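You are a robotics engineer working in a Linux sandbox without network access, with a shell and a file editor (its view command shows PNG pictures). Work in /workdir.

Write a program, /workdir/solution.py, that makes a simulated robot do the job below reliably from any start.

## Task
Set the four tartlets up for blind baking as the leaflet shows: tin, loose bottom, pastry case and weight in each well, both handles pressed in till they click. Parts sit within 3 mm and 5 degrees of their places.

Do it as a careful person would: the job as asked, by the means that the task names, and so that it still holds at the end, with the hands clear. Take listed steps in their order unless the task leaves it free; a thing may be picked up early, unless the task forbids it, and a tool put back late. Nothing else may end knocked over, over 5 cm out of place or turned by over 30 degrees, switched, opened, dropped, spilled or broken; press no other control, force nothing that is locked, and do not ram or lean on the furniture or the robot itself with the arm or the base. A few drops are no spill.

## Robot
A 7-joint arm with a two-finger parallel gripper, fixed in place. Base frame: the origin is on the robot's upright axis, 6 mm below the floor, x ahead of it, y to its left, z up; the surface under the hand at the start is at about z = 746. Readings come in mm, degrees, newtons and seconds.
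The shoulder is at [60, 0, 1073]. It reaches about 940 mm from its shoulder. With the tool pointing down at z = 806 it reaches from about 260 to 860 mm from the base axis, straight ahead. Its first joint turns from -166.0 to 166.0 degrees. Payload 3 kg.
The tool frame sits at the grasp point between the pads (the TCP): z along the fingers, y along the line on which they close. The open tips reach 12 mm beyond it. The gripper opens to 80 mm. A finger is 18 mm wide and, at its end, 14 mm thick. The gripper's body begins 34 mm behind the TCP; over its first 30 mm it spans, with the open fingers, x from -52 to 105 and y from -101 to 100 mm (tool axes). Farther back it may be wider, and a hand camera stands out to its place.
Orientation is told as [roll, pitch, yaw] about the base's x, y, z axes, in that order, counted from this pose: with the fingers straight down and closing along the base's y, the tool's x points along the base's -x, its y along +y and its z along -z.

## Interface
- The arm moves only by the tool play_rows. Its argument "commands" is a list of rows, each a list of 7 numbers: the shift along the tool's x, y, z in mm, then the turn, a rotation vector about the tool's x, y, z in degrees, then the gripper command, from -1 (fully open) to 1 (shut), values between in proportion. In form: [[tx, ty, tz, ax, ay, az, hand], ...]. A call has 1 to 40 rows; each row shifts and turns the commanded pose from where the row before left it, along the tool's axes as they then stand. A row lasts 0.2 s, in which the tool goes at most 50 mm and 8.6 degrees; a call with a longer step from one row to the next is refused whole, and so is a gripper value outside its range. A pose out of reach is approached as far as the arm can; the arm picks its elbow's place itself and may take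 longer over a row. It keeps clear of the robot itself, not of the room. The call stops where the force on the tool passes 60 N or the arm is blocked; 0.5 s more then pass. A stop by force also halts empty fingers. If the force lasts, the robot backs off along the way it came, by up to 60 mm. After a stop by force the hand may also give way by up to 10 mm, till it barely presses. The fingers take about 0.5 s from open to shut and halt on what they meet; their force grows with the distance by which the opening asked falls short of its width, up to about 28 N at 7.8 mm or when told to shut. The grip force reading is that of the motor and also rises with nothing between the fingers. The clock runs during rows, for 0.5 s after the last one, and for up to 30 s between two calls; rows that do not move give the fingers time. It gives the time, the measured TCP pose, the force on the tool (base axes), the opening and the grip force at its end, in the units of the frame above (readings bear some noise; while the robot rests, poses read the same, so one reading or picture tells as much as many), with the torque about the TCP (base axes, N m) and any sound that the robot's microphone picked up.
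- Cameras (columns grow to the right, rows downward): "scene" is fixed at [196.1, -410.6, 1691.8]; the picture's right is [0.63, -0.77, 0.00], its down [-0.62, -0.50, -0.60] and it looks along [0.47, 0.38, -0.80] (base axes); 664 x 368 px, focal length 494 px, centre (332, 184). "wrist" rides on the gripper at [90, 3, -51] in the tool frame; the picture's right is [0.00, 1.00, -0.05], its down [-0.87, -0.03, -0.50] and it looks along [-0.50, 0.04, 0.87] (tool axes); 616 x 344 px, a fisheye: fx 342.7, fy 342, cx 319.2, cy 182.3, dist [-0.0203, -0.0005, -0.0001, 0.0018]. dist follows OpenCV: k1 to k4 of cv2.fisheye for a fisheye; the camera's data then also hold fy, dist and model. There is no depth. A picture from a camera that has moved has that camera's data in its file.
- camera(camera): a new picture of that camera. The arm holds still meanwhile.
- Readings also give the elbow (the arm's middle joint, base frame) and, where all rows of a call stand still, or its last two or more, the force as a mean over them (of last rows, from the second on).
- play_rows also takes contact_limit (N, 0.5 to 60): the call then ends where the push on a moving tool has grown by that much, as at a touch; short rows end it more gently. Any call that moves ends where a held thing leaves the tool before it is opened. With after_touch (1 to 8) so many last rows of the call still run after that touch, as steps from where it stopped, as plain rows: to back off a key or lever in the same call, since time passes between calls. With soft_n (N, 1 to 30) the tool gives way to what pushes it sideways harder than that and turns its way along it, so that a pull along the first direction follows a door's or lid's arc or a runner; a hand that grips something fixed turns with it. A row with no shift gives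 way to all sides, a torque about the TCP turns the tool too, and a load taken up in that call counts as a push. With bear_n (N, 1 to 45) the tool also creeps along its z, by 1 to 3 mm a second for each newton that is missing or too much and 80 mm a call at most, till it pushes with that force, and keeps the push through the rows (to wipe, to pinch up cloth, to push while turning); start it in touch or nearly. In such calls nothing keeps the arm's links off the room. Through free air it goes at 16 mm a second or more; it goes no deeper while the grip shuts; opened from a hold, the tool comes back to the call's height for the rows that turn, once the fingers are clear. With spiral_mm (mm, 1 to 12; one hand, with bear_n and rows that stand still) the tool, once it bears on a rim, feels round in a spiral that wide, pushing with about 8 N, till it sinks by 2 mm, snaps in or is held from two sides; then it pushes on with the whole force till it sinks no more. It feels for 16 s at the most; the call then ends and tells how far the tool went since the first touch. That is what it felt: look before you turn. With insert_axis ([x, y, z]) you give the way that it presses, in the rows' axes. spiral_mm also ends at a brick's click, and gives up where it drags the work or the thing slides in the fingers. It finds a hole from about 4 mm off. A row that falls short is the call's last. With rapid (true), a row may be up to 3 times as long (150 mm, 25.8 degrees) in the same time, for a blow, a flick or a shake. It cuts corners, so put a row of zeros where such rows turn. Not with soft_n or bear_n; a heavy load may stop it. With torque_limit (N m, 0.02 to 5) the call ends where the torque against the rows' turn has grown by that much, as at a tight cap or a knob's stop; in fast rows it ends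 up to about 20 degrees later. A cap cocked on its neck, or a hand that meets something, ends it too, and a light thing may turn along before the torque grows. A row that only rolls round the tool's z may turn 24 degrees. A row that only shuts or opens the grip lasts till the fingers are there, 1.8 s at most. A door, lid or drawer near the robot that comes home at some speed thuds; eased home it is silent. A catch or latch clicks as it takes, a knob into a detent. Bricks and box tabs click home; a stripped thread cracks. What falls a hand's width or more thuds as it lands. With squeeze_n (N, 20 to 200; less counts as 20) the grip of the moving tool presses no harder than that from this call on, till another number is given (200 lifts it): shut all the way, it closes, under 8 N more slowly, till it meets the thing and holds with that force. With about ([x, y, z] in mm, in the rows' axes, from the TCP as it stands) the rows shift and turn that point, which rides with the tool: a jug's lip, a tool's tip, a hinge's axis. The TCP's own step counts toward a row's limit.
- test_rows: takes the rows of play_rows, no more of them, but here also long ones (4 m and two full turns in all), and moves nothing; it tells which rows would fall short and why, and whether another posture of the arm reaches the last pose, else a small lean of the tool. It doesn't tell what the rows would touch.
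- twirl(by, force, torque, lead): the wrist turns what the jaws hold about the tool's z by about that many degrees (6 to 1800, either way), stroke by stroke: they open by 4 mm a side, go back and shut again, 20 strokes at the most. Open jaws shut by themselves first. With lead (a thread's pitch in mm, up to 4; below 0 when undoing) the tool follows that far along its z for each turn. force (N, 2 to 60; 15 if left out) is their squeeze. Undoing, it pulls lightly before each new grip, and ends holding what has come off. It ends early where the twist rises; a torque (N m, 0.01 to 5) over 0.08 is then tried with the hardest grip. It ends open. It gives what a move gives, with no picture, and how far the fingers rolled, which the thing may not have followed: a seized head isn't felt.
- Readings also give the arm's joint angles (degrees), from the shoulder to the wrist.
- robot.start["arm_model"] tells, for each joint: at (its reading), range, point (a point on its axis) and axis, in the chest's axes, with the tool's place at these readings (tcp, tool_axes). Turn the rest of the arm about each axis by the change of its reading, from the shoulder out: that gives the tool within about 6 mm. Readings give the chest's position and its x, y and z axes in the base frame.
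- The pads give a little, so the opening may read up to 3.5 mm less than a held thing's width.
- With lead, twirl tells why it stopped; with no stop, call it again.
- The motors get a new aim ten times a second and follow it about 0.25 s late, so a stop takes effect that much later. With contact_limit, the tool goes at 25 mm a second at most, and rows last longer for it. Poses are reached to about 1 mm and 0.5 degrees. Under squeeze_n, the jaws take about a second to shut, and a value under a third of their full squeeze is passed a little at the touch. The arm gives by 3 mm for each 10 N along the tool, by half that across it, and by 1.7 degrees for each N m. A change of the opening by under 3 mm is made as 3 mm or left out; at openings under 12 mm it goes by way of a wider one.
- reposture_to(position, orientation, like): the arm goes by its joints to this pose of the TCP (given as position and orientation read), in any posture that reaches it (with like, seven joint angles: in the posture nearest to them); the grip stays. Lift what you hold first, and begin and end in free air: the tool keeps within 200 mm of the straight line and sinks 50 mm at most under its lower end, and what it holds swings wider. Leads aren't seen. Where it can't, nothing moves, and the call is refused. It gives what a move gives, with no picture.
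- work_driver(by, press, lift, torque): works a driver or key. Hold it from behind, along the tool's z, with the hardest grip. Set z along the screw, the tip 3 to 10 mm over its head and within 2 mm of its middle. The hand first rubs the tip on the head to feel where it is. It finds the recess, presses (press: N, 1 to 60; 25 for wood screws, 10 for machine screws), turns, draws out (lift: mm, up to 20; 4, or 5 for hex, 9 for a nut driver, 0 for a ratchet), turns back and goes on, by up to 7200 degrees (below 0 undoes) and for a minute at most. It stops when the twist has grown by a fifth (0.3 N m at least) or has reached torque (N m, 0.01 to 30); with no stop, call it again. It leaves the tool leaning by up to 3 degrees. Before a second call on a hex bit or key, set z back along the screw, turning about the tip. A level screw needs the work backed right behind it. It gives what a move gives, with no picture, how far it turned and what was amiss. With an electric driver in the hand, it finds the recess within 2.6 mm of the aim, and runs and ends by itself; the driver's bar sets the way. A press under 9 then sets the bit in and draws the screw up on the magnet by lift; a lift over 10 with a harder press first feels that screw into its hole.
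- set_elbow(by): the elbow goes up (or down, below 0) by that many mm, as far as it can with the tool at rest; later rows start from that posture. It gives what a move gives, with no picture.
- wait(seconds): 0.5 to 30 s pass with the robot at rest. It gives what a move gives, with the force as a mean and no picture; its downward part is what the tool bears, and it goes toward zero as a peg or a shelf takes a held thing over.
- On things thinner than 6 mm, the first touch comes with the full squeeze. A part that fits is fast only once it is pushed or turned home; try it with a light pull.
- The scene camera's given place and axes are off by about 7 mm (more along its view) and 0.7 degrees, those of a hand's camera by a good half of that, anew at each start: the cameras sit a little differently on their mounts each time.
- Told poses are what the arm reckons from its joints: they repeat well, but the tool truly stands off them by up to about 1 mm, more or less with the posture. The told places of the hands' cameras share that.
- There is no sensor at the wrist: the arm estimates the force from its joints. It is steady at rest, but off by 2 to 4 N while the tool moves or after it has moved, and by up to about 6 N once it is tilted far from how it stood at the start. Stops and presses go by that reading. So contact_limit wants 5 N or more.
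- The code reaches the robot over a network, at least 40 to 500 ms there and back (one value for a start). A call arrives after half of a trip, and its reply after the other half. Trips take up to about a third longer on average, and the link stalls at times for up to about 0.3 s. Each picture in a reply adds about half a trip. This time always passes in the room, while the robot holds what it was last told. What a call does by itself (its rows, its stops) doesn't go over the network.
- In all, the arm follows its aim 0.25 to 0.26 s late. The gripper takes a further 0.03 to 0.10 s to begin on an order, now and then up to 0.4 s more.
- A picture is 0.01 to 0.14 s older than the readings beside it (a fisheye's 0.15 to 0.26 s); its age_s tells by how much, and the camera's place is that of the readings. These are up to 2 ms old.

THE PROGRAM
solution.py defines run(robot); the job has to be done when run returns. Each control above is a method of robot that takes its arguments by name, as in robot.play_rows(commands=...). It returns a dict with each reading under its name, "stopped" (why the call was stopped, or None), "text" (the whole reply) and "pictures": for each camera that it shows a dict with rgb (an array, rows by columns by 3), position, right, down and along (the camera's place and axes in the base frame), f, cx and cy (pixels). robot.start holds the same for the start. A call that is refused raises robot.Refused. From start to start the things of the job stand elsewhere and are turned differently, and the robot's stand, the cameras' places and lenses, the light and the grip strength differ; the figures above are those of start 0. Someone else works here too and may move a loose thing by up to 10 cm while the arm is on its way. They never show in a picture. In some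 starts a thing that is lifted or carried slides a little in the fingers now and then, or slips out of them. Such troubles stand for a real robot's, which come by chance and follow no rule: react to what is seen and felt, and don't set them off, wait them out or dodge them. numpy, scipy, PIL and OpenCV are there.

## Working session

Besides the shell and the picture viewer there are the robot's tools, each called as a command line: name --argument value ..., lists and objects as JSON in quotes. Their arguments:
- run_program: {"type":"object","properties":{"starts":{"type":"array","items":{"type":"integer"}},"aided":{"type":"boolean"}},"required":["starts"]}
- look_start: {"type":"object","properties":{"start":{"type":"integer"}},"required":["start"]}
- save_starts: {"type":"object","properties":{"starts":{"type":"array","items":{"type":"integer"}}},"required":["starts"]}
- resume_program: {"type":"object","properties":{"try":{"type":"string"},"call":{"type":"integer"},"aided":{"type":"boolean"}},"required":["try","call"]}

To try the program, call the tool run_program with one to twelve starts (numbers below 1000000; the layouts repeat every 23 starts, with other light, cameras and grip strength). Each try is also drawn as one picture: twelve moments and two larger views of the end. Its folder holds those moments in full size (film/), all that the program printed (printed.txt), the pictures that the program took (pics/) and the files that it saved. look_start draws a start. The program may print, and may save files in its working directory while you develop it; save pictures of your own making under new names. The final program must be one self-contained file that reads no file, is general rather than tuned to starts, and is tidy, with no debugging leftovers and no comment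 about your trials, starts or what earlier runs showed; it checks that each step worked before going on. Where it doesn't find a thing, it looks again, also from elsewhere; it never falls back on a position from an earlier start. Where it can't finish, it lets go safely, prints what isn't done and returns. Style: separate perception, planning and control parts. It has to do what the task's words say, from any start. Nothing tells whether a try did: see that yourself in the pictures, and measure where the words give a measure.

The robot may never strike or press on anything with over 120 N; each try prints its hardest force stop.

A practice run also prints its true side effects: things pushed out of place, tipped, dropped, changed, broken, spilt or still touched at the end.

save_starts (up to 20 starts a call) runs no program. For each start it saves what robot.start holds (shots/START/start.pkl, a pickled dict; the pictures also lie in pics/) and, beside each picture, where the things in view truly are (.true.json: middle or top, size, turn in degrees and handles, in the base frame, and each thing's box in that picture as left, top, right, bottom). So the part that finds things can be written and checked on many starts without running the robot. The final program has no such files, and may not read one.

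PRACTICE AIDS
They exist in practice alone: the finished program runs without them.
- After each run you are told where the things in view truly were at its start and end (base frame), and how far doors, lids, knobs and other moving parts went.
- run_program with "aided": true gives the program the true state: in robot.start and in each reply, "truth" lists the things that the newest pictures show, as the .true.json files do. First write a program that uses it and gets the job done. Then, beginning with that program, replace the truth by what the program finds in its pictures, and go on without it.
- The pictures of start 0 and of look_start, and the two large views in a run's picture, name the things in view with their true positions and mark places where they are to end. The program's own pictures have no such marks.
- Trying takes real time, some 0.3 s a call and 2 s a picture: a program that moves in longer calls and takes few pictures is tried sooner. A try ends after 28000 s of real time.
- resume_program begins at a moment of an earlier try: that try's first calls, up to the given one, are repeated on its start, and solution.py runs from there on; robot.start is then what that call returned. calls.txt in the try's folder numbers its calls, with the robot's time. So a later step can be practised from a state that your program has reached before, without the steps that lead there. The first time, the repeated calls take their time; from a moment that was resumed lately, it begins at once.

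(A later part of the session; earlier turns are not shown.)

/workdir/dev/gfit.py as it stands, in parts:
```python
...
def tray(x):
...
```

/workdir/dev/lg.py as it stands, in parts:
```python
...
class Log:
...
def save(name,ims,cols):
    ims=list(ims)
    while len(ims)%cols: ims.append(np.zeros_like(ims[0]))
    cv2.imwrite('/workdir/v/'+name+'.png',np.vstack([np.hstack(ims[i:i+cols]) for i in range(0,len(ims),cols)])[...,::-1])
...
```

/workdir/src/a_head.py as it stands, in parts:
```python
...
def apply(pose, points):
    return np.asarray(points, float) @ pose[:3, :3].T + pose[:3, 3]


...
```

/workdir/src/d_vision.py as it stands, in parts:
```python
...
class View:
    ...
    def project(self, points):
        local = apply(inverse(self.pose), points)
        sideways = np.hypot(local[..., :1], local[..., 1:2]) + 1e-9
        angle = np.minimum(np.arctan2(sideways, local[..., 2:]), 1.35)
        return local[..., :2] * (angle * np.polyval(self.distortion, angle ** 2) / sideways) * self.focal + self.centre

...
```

```bash
cd /workdir && sed -n '316,445p' runs/013_start115/out.txt | grep -v " pic " | cut -c1-190 | sed 's/q\[.*//'
```

```text
PART <square case [ 47.1 253.4   3.3] tilt 0.0 yaw 41.9 s0.99>
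  plan direct cost 5.8 w52.0 o67 pick [ 46.3 252.6  19.3] lean 10 tw 42
    t389 n13 [ 45.1 253.2  65.3] lean 10 tw 42 e1.6/0.5 F[-0.3, -0.7, 0.1] w66.7 g0.0  
  refit [72] <square case [ 47.1 253.4   3.3] tilt 0.0 yaw 41.9 s0.99> -> <square case [ 48.3 253.5   3.8] tilt 0.0 yaw 42.3 s1.22> ERR [1.8 0.8 0.3] tilt 0 dyaw -1 
    t391 n1 [ 47.5 253.4  44.8] lean 10 tw 42 e0.7/0.2 F[-0.2, -1.2, -0.2] w66.7 g0.1 feel   
    t392 n1 [ 47.1 252.7  19.1] lean 10 tw 42 e0.7/0.2 F[0.2, -0.2, -0.1] w66.7 g0.2 feel   
    t394 n1 [ 47.1 252.9  19.9] lean 10 tw 42 e0.8/0.0 F[0.1, -0.7, 0.5] w44.9 g4.9   STOP row 1: the held thing left the tool; the commande 
    t395 n4 [ 46.6 252.5  59.2] lean 10 tw 42 e0.7/0.0 F[0.7, -0.7, 0.5] w44.9 g4.2    
    t398 n10 [-37.4  36.9  59.1] lean 10 tw 90 e1.3/0.2 F[-0.9, -0.5, -0.9] w44.9 g5.3  
  inhand 73 <square case [-37.4  39.1  42.4] tilt 0.2 yaw 90.7 s1.34> (array([-0.9, -0.1,  0.7]), array([-0.3,  0.1, -0.3])) ERR [ 0.7  2.5 -0.2] tilt 0 dyaw 1
  tray True [-0.7  0.5] -0.1
    t400 n1 [-39.9  38.   50.9] lean 10 tw 89 e0.8/0.3 F[-0.6, 0.2, -0.7] w44.9 g5.0 feel   
    t402 n7 [-40.7  38.1  33.7] lean 10 tw 89 e1.5/0.3 F[-0.7, 0.4, 0.7] w44.9 g5.1 feel   
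    t403 n1 [-39.8  37.4  33.9] lean 10 tw 89 e1.1/0.2 F[-1.6, -0.1, 0.8] w56.8 g0.0    
    t404 n2 [-40.2  37.5  78.9] lean 10 tw 89 e0.6/0.0 F[-0.2, -0.7, -0.2] w56.8 g0.1    
  refit [74] <square case [-39.7  39.6  13.9] tilt 0.0 yaw 89.9 s1.22> -> <square case [-39.4  38.5  14.5] tilt 1.7 yaw 89.5 s1.39> ERR [0.8 0.2 0.9] tilt 0 dyaw -0 
PART <square case [  88.7 -392.4    3.1] tilt 0.0 yaw 31.3 s0.92>
  plan direct cost 6.1 w52.0 o67 pick [  88.7 -392.4   19.2] lean 0 tw 121
    t408 n15 [  89.1 -392.5   64.4] lean 0 tw 121 e0.4/0.4 F[0.7, 0.0, -0.9] w66.7 g0.0  
  refit [75] <square case [  88.7 -392.4    3.1] tilt 0.0 yaw 31.3 s0.92> -> <square case [  88.1 -392.4    3.3] tilt 0.0 yaw 32.3 s1.34> ERR [-0.6  0.7 -0.4] tilt 0 dyaw 0 
    t410 n1 [  87.7 -391.8   44.4] lean 1 tw 122 e0.6/0.6 F[0.2, -0.7, 0.1] w66.7 g0.2 feel   
    t412 n1 [  88.6 -392.8   19.1] lean 0 tw 122 e0.8/0.2 F[0.4, -0.6, 0.0] w66.7 g0.1 feel   
    t413 n1 [  88.7 -393.    19.7] lean 0 tw 122 e0.6/0.0 F[0.4, -0.7, 0.3] w44.6 g4.6   STOP row 1: the held thing left the tool; the commande 
    t414 n4 [  88.5 -392.9   59.6] lean 0 tw 122 e0.3/0.1 F[-0.4, -1.4, -1.2] w46.9 g0.0    
Trying again: the square case slipped out.
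    t415 n1 [  88.6 -392.9   59.7] lean 0 tw 122 e0.1/0.1 F[-0.5, -1.3, -0.9] w56.8 g0.0    
REVIEW [  88.  -392.2   43.2] ()
    t417 n5 [  74.1 -388.6  122.6] lean 9 tw 88 e0.4/0.2 F[0.8, -0.2, -1.0] w56.8 g0.0  
    t420 n8 [  72.9 -356.1  119.9] lean 18 tw 35 e0.7/0.4 F[0.1, -0.9, -0.8] w56.8 g0.1  
    t425 n17 [  84.9 -396.   122.9] lean 11 tw -86 e0.8/0.2 F[-0.9, -0.7, -1.2] w56.8 g0.1  
    t431 n24 [  64.  -428.8  210.6] lean 9 tw 89 e1.3/0.4 F[2.6, -0.1, 0.3] w56.8 g0.0  
    t434 n8 [  28.7 -356.3  208.9] lean 19 tw 36 e1.0/0.5 F[1.7, -1.8, 0.6] w56.8 g0.1  
    t438 n17 [  75.3 -354.9  210.8] lean 11 tw -86 e1.6/0.5 F[-0.3, -0.3, -0.2] w56.8 g0.0  
  FIND [79, 80, 81] ['square case'] ['<square case [  89.3 -391.8    3.4] tilt 5.1 yaw 33.3 s0.85>ERR [ 0.7  1.1 -0.4] tilt 0 dyaw 1']
PART <square case [  89.3 -391.8    3.4] tilt 5.1 yaw 33.3 s0.85>
  plan direct cost 6.3 w52.0 o67 pick [  90.5 -391.1   19.4] lean 5 tw -57
    t441 n5 [  65.5 -432.9  114.6] lean 33 tw -88 e0.8/0.5 F[-0.3, 0.3, -1.3] w66.7 g0.1  
    t443 n7 [  93.5 -388.8   63.8] lean 6 tw -57 e0.5/0.5 F[0.7, -0.1, -1.5] w66.7 g0.0  
  refit [82, 83] <square case [  89.3 -391.8    3.4] tilt 5.1 yaw 33.3 s0.85> -> <square case [  87.3 -394.1    3.7] tilt 0.0 yaw 31.9 s0.86> ERR [-1.6 -0.8 -0.1] tilt 0 dyaw -0 
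    t445 n1 [  87.7 -393.9   44.6] lean 0 tw -58 e0.5/0.3 F[-0.5, 0.9, 0.3] w66.7 g0.1 feel   
    t447 n1 [  86.8 -394.6   19.7] lean 0 tw -58 e0.8/0.3 F[-0.3, 0.0, -1.2] w66.7 g0.1 feel   
    t448 n1 [  86.9 -394.4   19.8] lean 0 tw -58 e0.3/0.0 F[0.1, -0.1, -1.5] w45.2 g1.3    
    t450 n4 [  87.1 -393.8   59.6] lean 0 tw -58 e0.6/0.1 F[0.3, 0.2, -0.1] w45.2 g1.7    
    t453 n14 [ 38.  -38.9  58.3] lean 0 tw -90 e1.0/0.1 F[0.5, -0.8, 0.5] w45.2 g1.9  
  inhand 84 <square case [ 37.6 -40.9  41.4] tilt 0.3 yaw -89.8 s1.30> (array([-2.2, -0.3,  0.8]), array([ 0.2,  0.1, -0.3])) ERR [-0.6 -2.3 -1.2] tilt 0 dyaw 0
  tray True [-0.6 -1.7] -0.1
    t455 n1 [ 39.  -38.6  49.7] lean 0 tw -90 e0.6/0.4 F[0.3, 0.0, -0.2] w45.2 g1.2 feel   
    t457 n7 [ 37.8 -39.   33.8] lean 0 tw -91 e1.0/0.3 F[-0.2, 1.1, -1.2] w45.2 g1.7 feel   
    t458 n1 [ 37.8 -39.1  33.8] lean 0 tw -91 e0.1/0.6 F[0.0, -0.3, -1.3] w57.1 g0.1    
    t459 n2 [ 37.4 -38.5  78.6] lean 0 tw -91 e0.7/0.0 F[-0.6, -0.6, -1.0] w57.1 g0.1    
  refit [85] <square case [ 38.3 -40.8  13.9] tilt 0.0 yaw -90.1 s0.86> -> <square case [ 37.9 -39.4  14. ] tilt 0.0 yaw -90.9 s1.18> ERR [-0.1 -0.8  0.4] tilt 0 dyaw -1 
PART <round case [  48.1 -197.5    3.3] tilt 0.0 yaw 9.0 s1.02>
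  plan direct cost 2.9 w51.9 o67 pick [  48.1 -197.5   19.4] lean 0 tw -21
    t463 n10 [  48.4 -197.3   65.5] lean 0 tw -21 e1.1/0.2 F[0.7, -0.4, 0.7] w67.0 g0.1  
  refit [86] <round case [  48.1 -197.5    3.3] tilt 0.0 yaw 9.0 s1.02> -> <round case [  48.2 -199.3    3.6] tilt 0.0 yaw 9.0 s1.30> ERR [ 0.2 -1.4 -0. ] tilt 0 dyaw 0 
    t465 n1 [  48.3 -199.6   44.9] lean 0 tw -21 e0.4/0.3 F[0.3, 0.0, -0.4] w67.0 g0.0 feel   
    t467 n1 [  46.9 -199.1   18.6] lean 0 tw -21 e1.7/0.3 F[0.7, 0.0, -0.2] w67.0 g0.0 feel   
    t468 n1 [  47.3 -199.    19.1] lean 0 tw -21 e0.6/0.0 F[-0.2, 0.4, 0.0] w45.2 g3.9   STOP row 1: the held thing left the tool; the commande 
    t469 n4 [  47.2 -198.9   58.5] lean 0 tw -21 e0.3/0.0 F[-0.5, 0.0, -0.9] w45.2 g3.9    
    t472 n9 [-40.4 -40.9  59.2] lean 0 tw -15 e0.7/0.2 F[0.0, -0.1, -0.8] w45.2 g3.8  
  inhand 87 <round case [-39.  -41.5  43.4] tilt 0.3 yaw -14.2 s1.30> (array([-0.6, -0.2,  0.3]), array([ 0.4,  0.1, -0.9])) ERR [ 1.6 -0.9 -0.2] tilt 0 dyaw 0
  tray True [ 0.6 -1. ] 0.1
    t474 n1 [-40.6 -40.   49.7] lean 1 tw -15 e0.8/0.4 F[0.6, -1.5, -0.3] w45.2 g3.7 feel   
    t476 n7 [-39.7 -38.9  33.2] lean 0 tw -15 e0.9/0.4 F[-0.2, -1.0, -0.1] w45.2 g4.1 feel   
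    t477 n1 [-39.6 -39.   33.4] lean 0 tw -15 e0.2/0.0 F[0.0, -1.0, 0.2] w57.1 g0.0    
    t478 n2 [-39.  -39.7  78.2] lean 0 tw -15 e0.9/0.1 F[-0.4, 0.2, -0.2] w57.1 g0.0    
  refit [88] <round case [-38.3 -40.1  13.9] tilt 0.1 yaw -14.9 s1.30> -> <round case [-38.4 -39.4  14. ] tilt 0.0 yaw -14.9 s1.31> ERR [ 0.6 -0.9  0.4] tilt 0 dyaw 0 
PART <round case [ 63.3 354.8   3.1] tilt 0.0 yaw 9.0 s0.80>
  plan direct cost 45.2 w51.9 o67 pick [ 62.8 349.8  16.9] lean 50 tw -96
    t486 n14 [ 62.4 350.5  63.6] lean 50 tw -96 e1.9/0.3 F[0.7, -0.9, -1.0] w67.0 g0.1  
  refit [89] <round case [ 63.3 354.8   3.1] tilt 0.0 yaw 9.0 s0.80> -> <round case [ 62.7 353.5   3.5] tilt 0.0 yaw 9.0 s1.21> ERR [-0.3 -0.5  0. ] tilt 0 dyaw -0 
    t488 n1 [ 62.6 348.1  42.2] lean 50 tw -96 e0.7/0.2 F[-0.7, -1.4, -1.8] w67.0 g0.1 feel   
    t490 n1 [ 62.5 348.7  17.3] lean 50 tw -96 e0.3/0.4 F[0.1, -0.1, -0.5] w67.0 g0.1 feel   
    t490 n1 [ 62.4 348.7  17.3] lean 50 tw -96 e0.1/0.0 F[0.0, 0.3, -0.2] w43.9 g4.8   STOP row 1: the held thing left the tool; the commande 
    t492 n4 [ 62.1 349.1  57.1] lean 50 tw -96 e0.6/0.0 F[-1.0, -0.3, -1.5] w46.9 g0.0    
Trying again: the round case slipped out.
    t494 n1 [ 62.1 349.1  57. ] lean 50 tw -96 e0.1/0.1 F[-1.0, -0.3, -1.5] w56.8 g0.0    
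REVIEW [ 62.6 354.   43.3] ()
    t500 n27 [ 24.3 334.8 135.1] lean 11 tw 83 e0.8/0.3 F[-0.2, -0.5, -1.1] w56.8 g0.1  
    t504 n16 [ 52.6 326.7 121.2] lean 22 tw -34 e1.2/0.5 F[0.6, -0.9, -1.7] w56.8 g0.1  
    t507 n7 [ 38.7 332.5 118.1] lean 25 tw -79 e0.8/0.5 F[-0.2, -1.3, -1.7] w56.8 g0.2  
    t513 n23 [ 10.3 293.6 219.1] lean 9 tw 85 e0.6/0.3 F[1.3, 0.1, -0.4] w56.8 g0.0  
    t518 n17 [  8.2 327.2 210.9] lean 22 tw -34 e1.1/0.3 F[0.1, -0.4, -1.1] w56.8 g0.0  
    t520 n7 [ -4.2 347.2 206. ] lean 29 tw -77 e1.1/0.5 F[0.8, -1.0, -0.6] w56.8 g0.1  
  FIND [93, 94, 95] ['round case'] ['<round case [ 63.4 353.8   4.1] tilt 0.0 yaw 9.1 s1.09>ERR [0.4 0.7 0.6] tilt 0 dyaw -0']
PART <round case [ 63.4 353.8   4.1] tilt 0.0 yaw 9.1 s1.09>
  plan direct cost 43.5 w51.9 o67 pick [ 62.9 348.9  17.9] lean 50 tw -96
    t527 n6 [ 61.9 348.4  61.7] lean 50 tw -96 e1.6/0.3 F[-0.1, -0.1, -1.2] w66.7 g0.1  
  refit [96] <round case [ 63.4 353.8   4.1] tilt 0.0 yaw 9.1 s1.09> -> <round case [ 62.9 353.4   3.6] tilt 0.0 yaw 9.1 s1.17> ERR [-0.1  0.3  0.1] tilt 0 dyaw -0 
    t528 n1 [ 62.9 348.4  42.7] lean 50 tw -96 e0.6/0.3 F[-1.7, 0.5, -0.7] w66.7 g0.0 feel   
    t530 n1 [ 62.7 349.2  17.8] lean 50 tw -96 e1.0/0.3 F[-0.4, -0.2, -1.6] w66.7 g0.1 feel   
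    t531 n1 [ 62.4 349.5  17.6] lean 50 tw -96 e0.4/0.5 F[-0.2, -0.6, -1.8] w44.2 g5.1   STOP row 1: the held thing left the tool; the commande 
    t533 n4 [ 62.2 348.9  56.7] lean 50 tw -96 e0.7/0.0 F[-0.5, -0.4, -1.7] w45.9 g3.8    
    t541 n36 [38.2 41.3 58.4] lean 50 tw 120 e1.4/0.3 F[-0.7, 0.2, -0.5] w45.9 g3.7  
  inhand 97 <round case [40.3 38.2 43.5] tilt 0.3 yaw 120.9 s1.11> (array([-0.8, -0.2,  0.4]), array([ 0.7,  0. , -0.6])) ERR [ 0.4  0.4 -0.1] tilt 0 dyaw -0
  tray True [0. 1.] 0.0
    t543 n1 [36.6 43.3 50.9] lean 49 tw 120 e1.1/0.3 F[0.8, 0.9, -0.1] w45.9 g3.7 feel   
    t544 n1 [36.6 43.4 52.2] lean 50 tw 120 e0.6/0.2 F[0.8, 0.7, -0.1] w45.9 g3.2 feel   
    t546 n7 [36.9 42.9 35.8] lean 50 tw 120 e0.2/0.2 F[0.2, 1.2, -0.4] w45.9 g3.1 feel   
    t547 n1 [37.4 42.3 35.5] lean 49 tw 121 e0.8/0.7 F[-0.7, 1.1, -0.1] w57.1 g0.0    
    t548 n2 [36.9 42.2 80.8] lean 49 tw 121 e0.8/0.1 F[0.2, 1.1, -0.4] w57.1 g0.0    
  refit [98] <round case [39. 40. 14.] tilt 0.1 yaw 120.0 s1.17> -> <round case [39.2 39.8 14.1] tilt 0.0 yaw 120.0 s1.35> ERR [0.5 0.3 0.5] tilt 0 dyaw -0 
PART <square weight [-227.   -85.5    0.5] tilt 0.0 yaw 18.3 s0.83>
```

```bash
cd /workdir; cd dev; cat > t31.py <<'E'
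from lg import *
L=Log('013_start115'); ims=[]
for i,p in [(75,(88,-392,3)),(76,(88,-392,3)),(77,(88,-392,3)),(83,(88,-392,3)),(85,(39,-39,14)),(89,(63,354,3)),(90,(63,354,3)),(91,(63,354,3)),(96,(63,354,3)),(98,(39,39,14))]:
    v=L.v(i); u=v.project(apply(L.tray.board,p)); ims.append(cv2.resize(cv2.getRectSubPix(v.rgb,(200,200),tuple(map(float,u))),None,fx=1.3,fy=1.3))
save('a',ims,5)
E
python3 t31.py
```

```text
(no output)
```

View /workdir/v/a.png

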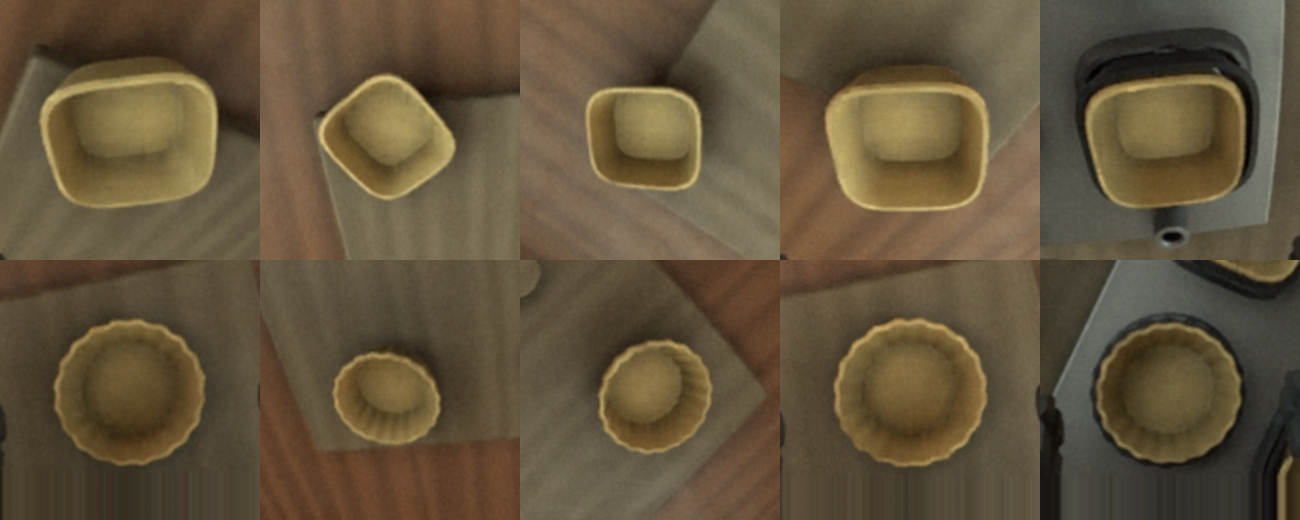

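```bash
cd /workdir && ls runs | tr '\n' ' '; for s in 118 119 123 127 131; do echo == $s; grep -A8 "^PART <.* case" runs/013_start$s/out.txt | grep -v " pic \|refit\|plan\|PART\|feel\|q\[\|^--\|inhand" | sed 's/\[[^]]*\] lean/lean/; s/row 1: the held thing left the tool; the commande//' | cut -c1-120; done; echo; grep -A11 "^PART <.* case" runs/009_start1/out.txt | grep -o " w[0-9.]* g[0-9.]*.*\|^PART.\{14\}" | cut -c1-40 | tr -s ' ' | tr '\n' '|'; grep -n "case" src_v1/k_job.py src_v1/j_control.py | head; grep -n -A14 "def pinch\|def grip_soft\|def close_gently" src_v1/j_control.py
```

```text
003_start1 004_start1 005_start1 006_start1 007_start69 007_start72 007_start73 007_start77 007_start80 007_start81 007_start85 007_start87 007_start89 007_start91 008_start1 009_start1 009_start94 010_start1 011_start1 012_start1 013_start115 013_start118 013_start119 013_start123 013_start127 013_start131 == 118
    t324 n1 lean 0 tw 36 e0.5/0.1 F[-0.6, -0.5, 3.2] w47.8 g6.4    
    t344 n1 lean 29 tw 136 e0.2/0.5 F[-0.1, 0.3, 2.1] w57.2 g5.3    
    t346 n4 lean 29 tw 136 e0.4/0.1 F[0.4, 0.1, 1.1] w57.5 g5.4    
    t366 n1 lean 0 tw 44 e0.3/0.1 F[-0.8, 0.1, 1.5] w48.0 g5.4    
    t367 n4 lean 0 tw 44 e0.9/0.1 F[-0.5, -0.3, -0.2] w48.0 g5.6    
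    t383 n1 lean 1 tw 4 e0.7/0.5 F[-1.1, -0.2, 3.4] w47.8 g5.4    
    t385 n4 lean 1 tw 4 e0.8/0.1 F[0.4, -0.5, 0.6] w47.8 g5.8    
    t402 n1 lean 0 tw -5 e0.2/0.0 F[0.8, 0.4, 2.1] w45.8 g1.2   STOP  
    t404 n4 lean 0 tw -5 e0.5/0.0 F[-1.0, -0.5, 0.8] w47.8 g6.3    
== 119
    t320 n1 lean 0 tw -87 e1.2/0.0 F[-0.4, 0.6, -0.1] w46.5 g3.7   STOP  
    t321 n4 lean 0 tw -87 e0.5/0.0 F[-0.2, 0.7, -1.0] w47.6 g8.7    
    t339 n1 lean 0 tw 23 e0.5/0.1 F[-0.4, 1.1, 0.7] w44.7 g42.8    
    t358 n1 lean 0 tw 1 e1.0/0.0 F[0.7, 1.0, -1.3] w47.6 g8.0    
    t360 n4 lean 0 tw 1 e0.6/0.0 F[0.6, 1.6, -0.6] w47.6 g7.6    
    t376 n1 lean 0 tw 0 e0.2/0.5 F[-0.7, -0.3, -0.3] w46.8 g9.0    
    t378 n4 lean 0 tw 0 e0.5/0.0 F[-0.7, 1.0, -1.0] w46.8 g8.9    
== 123
    t274 n1 lean 0 tw -23 e0.4/0.0 F[-2.3, 0.2, 3.0] w47.6 g5.7    
    t276 n4 lean 0 tw -24 e0.6/0.1 F[-0.8, 0.9, 1.0] w47.6 g6.0    
    t292 n1 lean 0 tw 43 e0.4/0.4 F[1.1, 0.7, 1.2] w46.3 g8.7   STOP  
    t310 n1 lean 0 tw 84 e0.3/0.0 F[-1.2, 0.7, 2.4] w47.6 g4.7    
    t312 n4 lean 0 tw 84 e0.4/0.1 F[-0.5, -0.5, 1.2] w47.6 g5.2    
    t331 n1 lean 10 tw 24 e0.3/0.1 F[-0.5, 0.0, 1.7] w46.8 g0.3   STOP  
    t332 n1 lean 10 tw 24 e0.1/0.0 F[-0.5, 0.1, 1.6] w67.1 g0.0    
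    t346 n3 lean 10 tw -65 e0.9/0.4 F[0.4, 0.1, 2.5] w67.1 g0.1    
    t350 n1 lean 10 tw -66 e0.2/0.0 F[-0.9, 0.6, 2.9] w47.6 g6.0    
    t352 n4 lean 10 tw -66 e0.8/0.0 F[-0.7, 1.3, 1.5] w47.6 g5.3    
== 127
    t284 n1 lean 0 tw -26 e1.0/0.1 F[-0.7, 0.9, 3.2] w47.5 g3.3    
    t286 n4 lean 0 tw -26 e2.0/0.1 F[-1.3, 1.2, 1.5] w47.5 g3.7    
    t314 n3 lean 44 tw -175 e0.9/0.6 F[-1.6, 0.1, -0.6] w76.5 g0.1    
    t344 n1 lean 0 tw 90 e0.9/0.3 F[-1.4, 1.1, 1.8] w47.5 g3.2    
    t346 n4 lean 0 tw 90 e0.4/0.0 F[-1.5, 0.9, 0.0] w47.5 g3.8    
    t361 n1 lean 0 tw 85 e0.1/0.5 F[-0.3, 0.3, 2.1] w47.8 g3.9    
    t363 n4 lean 0 tw 85 e0.8/0.1 F[-1.0, 1.2, 1.3] w47.5 g3.6    
    t379 n1 lean 0 tw 53 e0.1/0.1 F[0.0, 1.9, 0.9] w47.5 g3.8    
    t380 n4 lean 0 tw 53 e0.6/0.0 F[0.3, 0.4, 1.2] w47.5 g2.9    
== 131
    t449 n1 lean 0 tw -10 e0.4/0.0 F[-2.1, 0.1, 2.4] w46.9 g3.6    
    t450 n4 lean 0 tw -10 e0.6/0.0 F[-2.0, 0.7, 0.3] w46.9 g3.3    
    t466 n1 lean 0 tw 25 e0.7/0.4 F[-0.1, 0.8, 2.6] w45.4 g4.6   STOP  
    t467 n4 lean 0 tw 25 e0.7/0.1 F[-1.6, 1.0, -0.1] w45.4 g4.7    
    t484 n1 lean 0 tw 7 e0.3/0.0 F[-1.7, 0.6, 1.2] w46.8 g2.2    
    t485 n4 lean 0 tw 7 e0.7/0.0 F[-2.7, 2.2, -0.8] w46.9 g2.7    
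    t506 n1 lean 40 tw -157 e0.7/0.2 F[-2.1, 1.0, -2.5] w66.9 g0.0    
    t510 n1 lean 40 tw -157 e0.3/0.0 F[-3.3, -0.2, -1.6] w45.6 g4.6   STOP  
    t1053 n1 lean 0 tw 1 e0.9/0.0 F[0.0, 1.8, 1.3] w46.3 g0.3    
    t1054 n1 lean 0 tw 1 e0.1/0.0 F[0.3, 1.9, 0.8] w67.3 g0.1    
    t1282 n1 lean 1 tw 45 e1.4/0.0 F[-0.9, 2.3, -0.5] w46.1 g0.0    
    t1283 n1 lean 1 tw 45 e0.6/0.0 F[-0.9, 2.6, -1.6] w67.1 g0.1    
    t1353 n1 lean 0 tw -45 e0.5/0.3 F[-0.4, 0.9, 0.2] w46.1 g0.0    
    t1354 n1 lean 0 tw -45 e0.0/0.0 F[-0.1, 0.9, -0.4] w67.1 g0.1    
    t1590 n1 lean 0 tw 89 e0.6/0.1 F[-1.1, 1.3, -0.7] w45.3 g5.0   STOP  
    t1591 n3 lean 0 tw 89 e0.4/0.1 F[-1.1, 1.7, -1.1] w45.3 g4.6    
    t1615 n1 lean 0 tw 30 e0.5/0.0 F[-0.8, 0.8, -0.1] w46.8 g2.9    
    t1616 n3 lean 0 tw 30 e0.5/0.1 F[-1.7, -0.2, 0.3] w46.8 g3.6    

PART <square case | w66.9 g0.0 | w66.9 g0.1 feel | w66.9 g0.0 feel | w47.6 g3.6 STOP stopped in row 1: the | w47.6 g3.8 | w47.6 g3.1 |PART <square case | w66.6 g0.2 | w66.6 g0.2 feel | w66.6 g0.0 feel | w47.0 g3.6 STOP stopped in row 1: the | w47.0 g3.9 | w47.0 g4.4 |PART <round case [| w67.2 g0.1 | w67.2 g0.0 feel | w67.2 g0.2 feel | w48.7 g2.3 STOP stopped in row 1: the | w48.7 g2.6 STOP stopped in row 2: the | w48.7 g2.6 |PART <round case [| w66.6 g0.1 | w66.6 g0.1 feel | w66.6 g0.0 feel | w66.6 g0.0 feel | w45.6 g5.2 STOP stopped in row 1: the | w48.7 g0.0 | w48.7 g0.0 |PART <round case [| w66.6 g0.1 | w66.6 g0.1 feel | w66.6 g0.0 feel | w46.8 g3.7 STOP stopped in row 1: the | w46.8 g3.9 | w46.8 g3.9 |src_v1/k_job.py:155:    STEPS = ["tin", "bottom", "case", "weight", "handle"]
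src_v1/k_job.py:250:            arm.set_opening(plan.width - 3.5 if part.kind.family == "case" else max(0.0, plan.width - 20))
```

```bash
cd /workdir && for s in 118 119 123 127 115 131; do echo == $s; grep -A12 "^PRESS" runs/013_start$s/out.txt | grep "^PRESS\|w0.[0-9] \|w-0" | sed 's/q\[.*//; s/w-\?0.[0-9] g[0-9.]*//; s/lean [0-9]* tw [-0-9]*//' | tr -s ' ' | cut -c1-110 | head -9; done; sed -n '556,712p' runs/013_start115/out.txt | grep -v " pic " | sed 's/q\[.*//; s/row [0-9]*: //' | tr -s ' ' | cut -c1-150 | sed -n '38,125p'
```

```text
== 118
PRESS <handle [ 0.5 100. 27.7] tilt 0.8 yaw -0.1 s0.93>
 t555 n8 [ 0.9 99.4 103.2] e0.7/0.3 F[-1.4, -0.5, 2.0] 
 t557 n1 [ 0.3 100.3 77.4] e0.7/0.3 F[-0.8, 0.6, 1.6] feel 
 t559 n7 [ 1.4 100.2 69.6] e8.0/0.6 F[0.0, -0.3, 2.4] feel STOP row 6: the force on the tool changed by as muc
 t560 n1 [ 1.5 100. 69.6] e2.0/0.0 F[-0.8, -0.6, 5.8] 
 t561 n1 [ 1.3 99.8 69.4] e1.8/0.1 F[-1.6, 0.2, 9.8] 
 t562 n1 [ 1.5 100. 69.4] e2.0/0.1 F[-4.1, -0.9, 14.0] 
 t563 n1 [ 1.6 100.2 69.3] e1.9/0.1 F[-2.1, -1.1, 16.9] 
 t564 n1 [ 1.6 100.1 69.2] e1.9/0.1 F[-5.3, -1.3, 20.8] 
== 119
PRESS <handle [-0.5 99.7 28.4] tilt 0.0 yaw 0.1 s1.11>
 t573 n15 [ -0.4 99.1 104.2] e0.9/0.4 F[0.3, 0.2, 0.0] 
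 t574 n1 [ 0.5 99.5 78.7] e1.0/0.2 F[-0.5, 0.0, -1.5] feel 
 t576 n7 [ -0. 100.1 70.5] e8.1/0.4 F[-0.8, 1.3, 0.1] feel STOP row 6: the force on the tool changed by as muc
 t577 n1 [ 0.2 100.1 70.5] e2.0/0.1 F[-1.3, 1.1, 3.7] 
 t578 n1 [ 0.3 99.8 70.4] e1.9/0.0 F[-2.0, 2.2, 8.2] 
 t579 n1 [ 0.3 100.1 70.4] e2.0/0.0 F[-2.9, 0.6, 11.8] 
 t580 n1 [ 0.2 99.9 70.3] e1.9/0.0 F[-3.1, 1.4, 15.1] 
 t580 n1 [ 0.2 99.8 70.3] e2.0/0.1 F[-4.2, 1.9, 19.1] 
== 123
PRESS <handle [ 1. -99. 25.8] tilt 2.9 yaw 178.9 s1.27>
 t471 n16 [ 0. -98.8 100. ] e1.0/0.3 F[0.0, 0.6, 1.6] 
 t473 n1 [ -0.3 -97.6 76.1] e0.6/0.2 F[1.4, 0.9, 3.1] feel 
 t474 n7 [ 0.5 -97.7 70.6] e10.8/0.2 F[-0.2, 1.1, 1.9] feel STOP row 6: the force on the tool changed by as mu
 t475 n1 [ 0.6 -97.7 70.5] e1.9/0.0 F[-1.1, 1.7, 5.1] 
 t476 n1 [ 0.1 -97.6 70.4] e1.9/0.1 F[-1.0, 1.3, 8.5] 
 t477 n1 [ 0.5 -97.5 70.4] e2.1/0.0 F[-2.2, 2.0, 12.7] 
 t478 n1 [ 0.5 -97.5 70.3] e1.9/0.0 F[-3.4, 2.4, 16.6] 
 t479 n1 [ 0.6 -97.5 70.3] e2.0/0.1 F[-4.8, 2.8, 20.5] 
== 127
PRESS <handle [ 1.2 -99.9 28. ] tilt 0.8 yaw -179.7 s1.00>
 t550 n8 [ 1.8 -100.3 103.3] e0.5/0.3 F[0.2, 3.2, -0.2] 
 t552 n1 [ 1.1 -100.4 77.9] e0.4/0.1 F[0.0, 0.3, 2.3] feel 
 t554 n7 [ 2.2 -101.1 69.7] e7.8/0.3 F[0.5, 0.9, 0.2] feel STOP row 7: the force on the tool changed by as muc
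 t555 n1 [ 1.2 -100.2 69.2] e2.0/0.1 F[-2.8, 1.9, 6.3] 
 t556 n1 [ 1.2 -100.2 69.2] e2.0/0.1 F[-3.2, 1.8, 8.9] 
 t556 n1 [ 1.2 -100.2 69.2] e2.0/0.0 F[-4.9, 2.3, 12.3] 
 t557 n1 [ 1.1 -100.1 69.2] e2.0/0.2 F[-2.7, 2.0, 14.9] 
 t558 n1 [ 1.2 -100.1 69.2] e2.0/0.0 F[-4.3, 2.4, 18.5] 
== 115
PRESS <handle [ 0.6 -100.5 25.1] tilt 3.4 yaw 179.8 s1.13>
 t710 n15 [ 1.3 -100. 100.6] e1.3/0.3 F[-0.7, 0.0, 0.4] 
 t712 n1 [ 1. -98.8 74.9] e0.3/0.2 F[0.0, 0.3, 0.1] feel 
 t714 n7 [ 1.4 -98.8 69.9] e10.9/0.2 F[1.0, -0.9, 0.4] feel STOP row 4: the force on the tool changed by as mu
 t715 n1 [ 1.6 -98.8 69.9] e2.0/0.1 F[0.2, -1.0, 3.7] 
 t716 n1 [ 2.1 -98.4 69.9] e2.1/0.0 F[-0.8, -0.9, 6.7] 
 t716 n1 [ 1.7 -98.5 69.7] e1.8/0.4 F[-1.0, -1.2, 9.9] 
 t717 n1 [ 1.7 -98.5 69.7] e2.0/0.0 F[-2.0, -0.7, 13.4] 
 t718 n1 [ 1.8 -98.5 69.6] e1.9/0.0 F[-3.5, -0.5, 17.3] 
== 131
PRESS <handle [ -0.4 -102.7 24.9] tilt 0.8 yaw -179.7 s1.16>
 t902 n16 [ -0.3 -101.9 99.6] e0.6/0.5 F[0.2, 1.2, -2.8] 
 t903 n1 [ -0.3 -103. 75.2] e0.7/0.3 F[0.0, 1.8, -0.3] feel 
 t905 n7 [ 0.1 -102.1 67.4] e8.5/0.3 F[-0.4, 1.6, -0.1] feel STOP row 7: the force on the tool changed by as m
 t906 n1 [ 0.3 -101.9 67.3] e1.9/0.2 F[-1.0, 1.6, 3.4] 
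 t906 n1 [ 0.2 -102.2 67.2] e1.9/0.3 F[0.8, 1.7, 7.6] 
 t907 n1 [ 0.8 -101.9 66.7] e1.6/0.0 F[-2.0, 1.4, 11.6] 
 t908 n1 [ 0.6 -102. 66.6] e1.9/0.2 F[-1.7, 1.2, 15.8] 
 t909 n1 [ 0.7 -101.8 66.5] e1.9/0.0 F[-3.2, 1.0, 19.9] 
 t710 n15 [ 1.3 -100. 100.6] lean 0 tw -0 e1.3/0.3 F[-0.7, 0.0, 0.4] w0.0 g46.8 
 t712 n1 [ 1. -98.8 74.9] lean 0 tw -0 e0.3/0.2 F[0.0, 0.3, 0.1] w0.0 g47.5 feel 
 t714 n7 [ 1.4 -98.8 69.9] lean 0 tw -0 e10.9/0.2 F[1.0, -0.9, 0.4] w0.0 g46.8 feel STOP the force on the tool changed by as much a 
 t715 n1 [ 1.6 -98.8 69.9] lean 0 tw -0 e2.0/0.1 F[0.2, -1.0, 3.7] w0.0 g46.5 
 t716 n1 [ 2.1 -98.4 69.9] lean 0 tw -0 e2.1/0.0 F[-0.8, -0.9, 6.7] w0.0 g47.0 
 t716 n1 [ 1.7 -98.5 69.7] lean 0 tw -0 e1.8/0.4 F[-1.0, -1.2, 9.9] w0.0 g46.4 
 t717 n1 [ 1.7 -98.5 69.7] lean 0 tw -0 e2.0/0.0 F[-2.0, -0.7, 13.4] w0.0 g47.2 
 t718 n1 [ 1.8 -98.5 69.6] lean 0 tw -0 e1.9/0.0 F[-3.5, -0.5, 17.3] w0.0 g46.8 
 t719 n1 [ 2. -98.5 69.6] lean 0 tw -0 e2.1/0.1 F[-5.2, -0.3, 21.0] w0.0 g47.1 
 t720 n1 [ 1.3 -98.8 68.7] lean 0 tw -0 e1.1/0.1 F[-5.9, 0.3, 22.9] w0.0 g47.1 HEARD: snap
 t721 n2 [ -0.1 -98.3 126.1] lean 0 tw -0 e12.7/0.1 F[0.1, -1.1, -1.0] w0.0 g47.0 
PART <handle [-170.8 163.2 1.2] tilt 84.9 yaw 127.7 s0.83>
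 plan direct cost 76.5 w5.9 o21 pick [-148.1 136.4 8.9] lean 20 tw -142
 t726 n15 [-142.8 137.4 193. ] lean 24 tw -107 e1.1/0.2 F[0.2, -1.2, 0.0] w21.1 g0.1 
 t736 n40 [-126.3 135.8 65.6] lean 17 tw -171 e1.1/0.4 F[1.7, 0.5, 0.4] w21.1 g0.0 
 t738 n4 [-147.9 136.8 53.8] lean 20 tw -142 e0.6/0.1 F[0.9, 0.0, -1.2] w21.1 g0.1 
 refit [126, 127] <handle [-170.8 163.2 1.2] tilt 84.9 yaw 127.7 s0.83> -> <handle [-169. 163.4 2.1] tilt 90.0 yaw 128.2 s0.99> 
 t739 n1 [-146.2 136.3 35.6] lean 25 tw -142 e1.4/0.3 F[0.8, -1.3, -0.2] w21.1 g0.2 feel 
 t740 n1 [-145.3 137.4 35. ] lean 25 tw -142 e0.3/0.4 F[0.5, -2.0, -0.5] w21.1 g0.1 feel 
 t742 n1 [-145.3 137.1 8.8] lean 25 tw -142 e1.1/0.4 F[1.5, -1.4, -1.4] w21.1 g0.0 feel 
 t743 n1 [-145.3 137.1 9.1] lean 25 tw -142 e0.3/0.0 F[1.4, -1.5, -1.5] w6.3 g67.7 
 t745 n4 [-145.5 137.2 48. ] lean 25 tw -142 e0.1/0.1 F[1.7, -0.5, -1.0] w6.3 g66.8 
 t751 n26 [-32.3 107.1 64. ] lean 65 tw 89 e0.6/0.1 F[0.1, 0.4, -1.4] w6.3 g67.2 
 inhand 128 <handle [ 2. 97.9 59.7] tilt 1.5 yaw -3.4 s1.26> (array([-0.9, -0.1, 0.5]), array([-3.3, 0. , -0.2])) 
 tray True [1.1 0.6] -0.2
 t753 n1 [-33.8 107.7 48.5] lean 64 tw 92 e0.6/0.4 F[0.2, 0.1, -1.2] w6.3 g67.3 feel 
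 t755 n7 [-33.7 109. 40.7] lean 65 tw 92 e7.7/0.2 F[-0.7, 0.4, -0.8] w6.3 g67.2 feel STOP the force on the tool changed by as much a 
 t756 n4 [-33.7 108.9 40.8] lean 65 tw 92 e7.7/0.0 F[0.3, 0.5, -0.4] w6.3 g67.2 feel STOP the force on the tool changed by as much a 
 t757 n2 [-33.8 108.3 63.9] lean 65 tw 92 e0.8/0.0 F[0.7, 1.4, -1.9] w6.6 g67.3 
 t758 n1 [-33.9 108.3 64.2] lean 65 tw 92 e0.6/0.2 F[0.6, 1.5, -1.7] w6.6 g67.2 
 inhand 129 <handle [ 0.8 99.2 61. ] tilt 0.8 yaw -2.6 s1.25> (array([-0. , -0.1, 0.5]), array([-1.8, 0. , 1.7])) 
 tray True [1.6 0.5] -0.2
 t760 n1 [-33.6 108.9 50.1] lean 65 tw 95 e1.3/0.3 F[0.6, 1.0, -1.1] w6.6 g67.0 feel 
 t761 n1 [-33.4 110.1 48.5] lean 65 tw 95 e0.9/0.2 F[0.8, 0.5, -2.4] w6.6 g66.8 feel 
 t763 n7 [-33.3 109.2 40.6] lean 65 tw 95 e7.3/0.2 F[-0.2, -0.6, -1.2] w6.6 g66.8 feel STOP the force on the tool changed by as much a 
 t764 n3 [-33.4 109.2 40.5] lean 65 tw 95 e7.2/0.1 F[-0.1, -0.6, -1.6] w6.6 g66.7 feel STOP the force on the tool changed by as much a 
 t765 n3 [-33.2 108.9 64.3] lean 65 tw 94 e0.6/0.6 F[0.5, 0.5, -1.4] w6.6 g66.0 
 t766 n1 [-33.2 109. 65. ] lean 65 tw 95 e1.0/0.2 F[-0.3, 0.8, -1.4] w6.6 g67.1 
 inhand 130 <handle [ 1.9 101.5 61.2] tilt 0.2 yaw -0.1 s1.30> (array([-0.2, -0.1, -0.1]), array([-0.1, 0. , 0. ])) 
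 tray True [1.7 0.5] -0.1
 t768 n1 [-34. 105.5 49. ] lean 65 tw 95 e1.0/0.0 F[1.7, 0.9, -1.2] w6.6 g66.7 feel 
 t770 n7 [-33.3 106.3 42.1] lean 65 tw 95 e8.7/0.1 F[0.3, 1.1, 0.2] w6.6 g67.0 feel STOP the force on the tool changed by as much a 
 t771 n4 [-33.3 106.3 42.1] lean 65 tw 95 e8.7/0.0 F[0.2, 0.7, 0.3] w6.6 g66.7 feel STOP the force on the tool changed by as much a 
 t772 n2 [-33.4 105.8 65. ] lean 65 tw 95 e0.5/0.0 F[0.2, 0.0, -2.1] w6.6 g66.7 
 t773 n1 [-33.6 108.2 64.7] lean 65 tw 95 e0.3/0.0 F[0.1, -0.9, -0.6] w6.6 g66.8 
 inhand 131 <handle [ 1.6 100.7 60.8] tilt 0.1 yaw -0.1 s1.29> (array([-0.1, -0.1, 0.1]), array([ 0., 0., -0.])) 
 tray True [1.6 0.2] -0.0
 t775 n1 [-34.2 110.9 49.3] lean 65 tw 95 e0.5/0.1 F[0.4, -0.6, -0.1] w6.6 g66.8 feel 
 t777 n7 [-33.8 109.8 40.1] lean 65 tw 95 e6.7/0.1 F[-1.1, -0.9, 0.1] w6.6 g67.1 feel STOP the force on the tool changed by as much a 
 t779 n3 [-33.6 110.1 40.3] lean 65 tw 95 e6.8/0.2 F[-0.3, -0.3, 0.0] w6.6 g67.2 feel STOP the force on the tool changed by as much a 
 t780 n3 [-33.6 110.8 65. ] lean 65 tw 95 e0.8/0.1 F[0.0, 0.2, -1.8] w6.6 g67.4 
 t781 n1 [-34.3 107.8 64.8] lean 65 tw 94 e0.4/0.3 F[-0.4, 0.0, -1.6] w6.6 g67.0 
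 inhand 132 <handle [ 1.1 100.3 60.8] tilt 0.2 yaw -0.2 s1.28> (array([-0. , -0.1, 0.1]), array([ 0. , 0. , -0.2])) 
 tray True [1.7 0.5] -0.1
 t783 n1 [-33.7 104.1 49.8] lean 65 tw 95 e0.4/0.5 F[-0.1, -0.5, -1.1] w6.6 g67.2 feel 
 t785 n7 [-33.7 104. 42.3] lean 65 tw 95 e8.7/0.5 F[0.4, 1.1, -0.3] w6.6 g67.4 feel STOP the force on the tool changed by as much a 
 t786 n4 [-33.7 104. 42.3] lean 65 tw 94 e8.7/0.6 F[0.3, 0.8, -0.1] w6.6 g66.9 feel STOP the force on the tool changed by as much a 
 t787 n2 [-33.7 104. 64.1] lean 65 tw 94 e0.9/0.0 F[1.4, 0.0, -1.3] w6.6 g66.9 
Trying again: the handle doesn't go in.
 t798 n39 [-120.9 35.5 48.6] lean 26 tw -29 e0.3/0.6 F[-0.6, -0.6, -1.8] w6.6 g67.0 
 inhand 133 <handle [-135. 2.7 41.3] tilt 89.8 yaw -119.4 s1.35> (array([-0. , -0.1, -0.1]), array([-0.4, 0. , -0. ])) 
 t800 n1 [-120.4 34.9 28.8] lean 26 tw -30 e1.4/0.6 F[1.4, -0.6, -1.0] w6.6 g66.6 feel 
 t801 n1 [-121.8 34.2 28.7] lean 26 tw -30 e0.2/0.2 F[0.6, -0.8, -0.4] w6.6 g67.2 feel 
 t803 n7 [-123. 32.9 13. ] lean 26 tw -30 e0.6/0.2 F[0.8, 0.0, -0.4] w6.6 g67.2 feel 
 t804 n1 [-122.8 32.7 13. ] lean 26 tw -30 e0.2/0.2 F[0.4, 0.4, -0.1] w14.9 g0.2 
 t805 n2 [-121.1 36.1 57.5] lean 26 tw -30 e0.6/0.1 F[0.4, 0.8, -0.2] w14.9 g0.0 
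 refit [134] <handle [-137. 0. 1.5] tilt 90.0 yaw -120.0 s0.99> -> <handle [-136.6 0.4 1.1] tilt 90.0 yaw -120.1 s1.07> 
REVIEW [ 1.8 100.5 0.6] ()
 t812 n27 [-12.8 104.5 122.4] lean 9 tw 88 e0.4/0.2 F[0.4, -0.7, 0.7] w14.9 g0.1 
 t815 n8 [-13.6 136.1 119. ] lean 18 tw 36 e0.3/0.1 F[0.6, -0.4, -0.8] w14.9 g0.0 
 t819 n13 [ 28.7 111.3 119.7] lean 15 tw -52 e0.6/0.5 F[0.8, 0.2, -0.7] w14.9 g0.1 
 tray True [2.1 0.9] -0.1
PART <handle [-136.6 0.4 1.1] tilt 90.0 yaw -120.1 s1.07>
 plan direct cost 77.0 w5.9 o21 pick [-120.9 31.7 8.9] lean 25 tw -30
 t822 n6 [-91.1 -20.5 103.9] lean 33 tw -30 e0.2/0.5 F[1.0, -1.2, -1.1] w20.8 g0.1 
 t825 n8 [-120.8 32. 53.8] lean 25 tw -30 e0.2/0.2 F[0.2, 0.0, 0.1] w20.8 g0.1 
 refit [138, 139] <handle [-136.6 0.4 1.1] tilt 90.0 yaw -120.1 s1.07> -> <handle [-137.6 0.5 1. ] tilt 90.0 yaw -120.0 s0.95> 
 t827 n1 [-122. 31.2 33.2] lean 25 tw -30 e0.9/0.4 F[0.3, -0.2, -0.1] w20.8 g0.0 feel 
 t829 n1 [-122.3 32.1 14.2] lean 25 tw -30 e0.5/0.3 F[0.8, 0.4, 0.4] w20.8 g0.1 feel 
 t830 n4 [-122.2 32.6 8.1] lean 25 tw -30 e3.4/0.3 F[0.5, -0.8, -0.2] w20.8 g0.1 feel STOP the force on the tool changed by as much a 
 t832 n1 [-121.8 31.8 8.1] lean 25 tw -30 e0.9/0.1 F[0.7, -0.8, 0.3] w6.3 g66.7 
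 t833 n4 [-122.1 31.4 48.1] lean 25 tw -30 e0.7/0.1 F[0.5, -0.8, -1.3] w6.3 g66.3 
 t843 n39 [-31.7 108.2 62.5] lean 65 tw 90 e1.2/0.5 F[-0.5, 0.0, -1.9] w6.3 g67.3 
 inhand 140 <handle [ 3. 98.2 59.5] tilt 0.7 yaw -3.7 s1.24> (array([-0.3, -0.1, 0.9]), array([-3.9, 0. , 0.6])) 
 tray True [1.6 1.3] -0.3
 t844 n1 [-33.9 109.2 48.5] lean 65 tw 93 e0.4/0.5 F[1.2, 0.2, -0.8] w6.3 g67.4 feel 
 t847 n7 [-34.1 110. 38.5] lean 65 tw 93 e6.4/0.2 F[-1.2, 0.3, -2.4] w6.3 g66.7 feel STOP the force on the tool changed by as much a 
 t848 n3 [-34.1 110. 32.2] lean 65 tw 93 e0.0/0.1 F[-1.4, 1.9, -0.1] w6.3 g67.3 feel 
```

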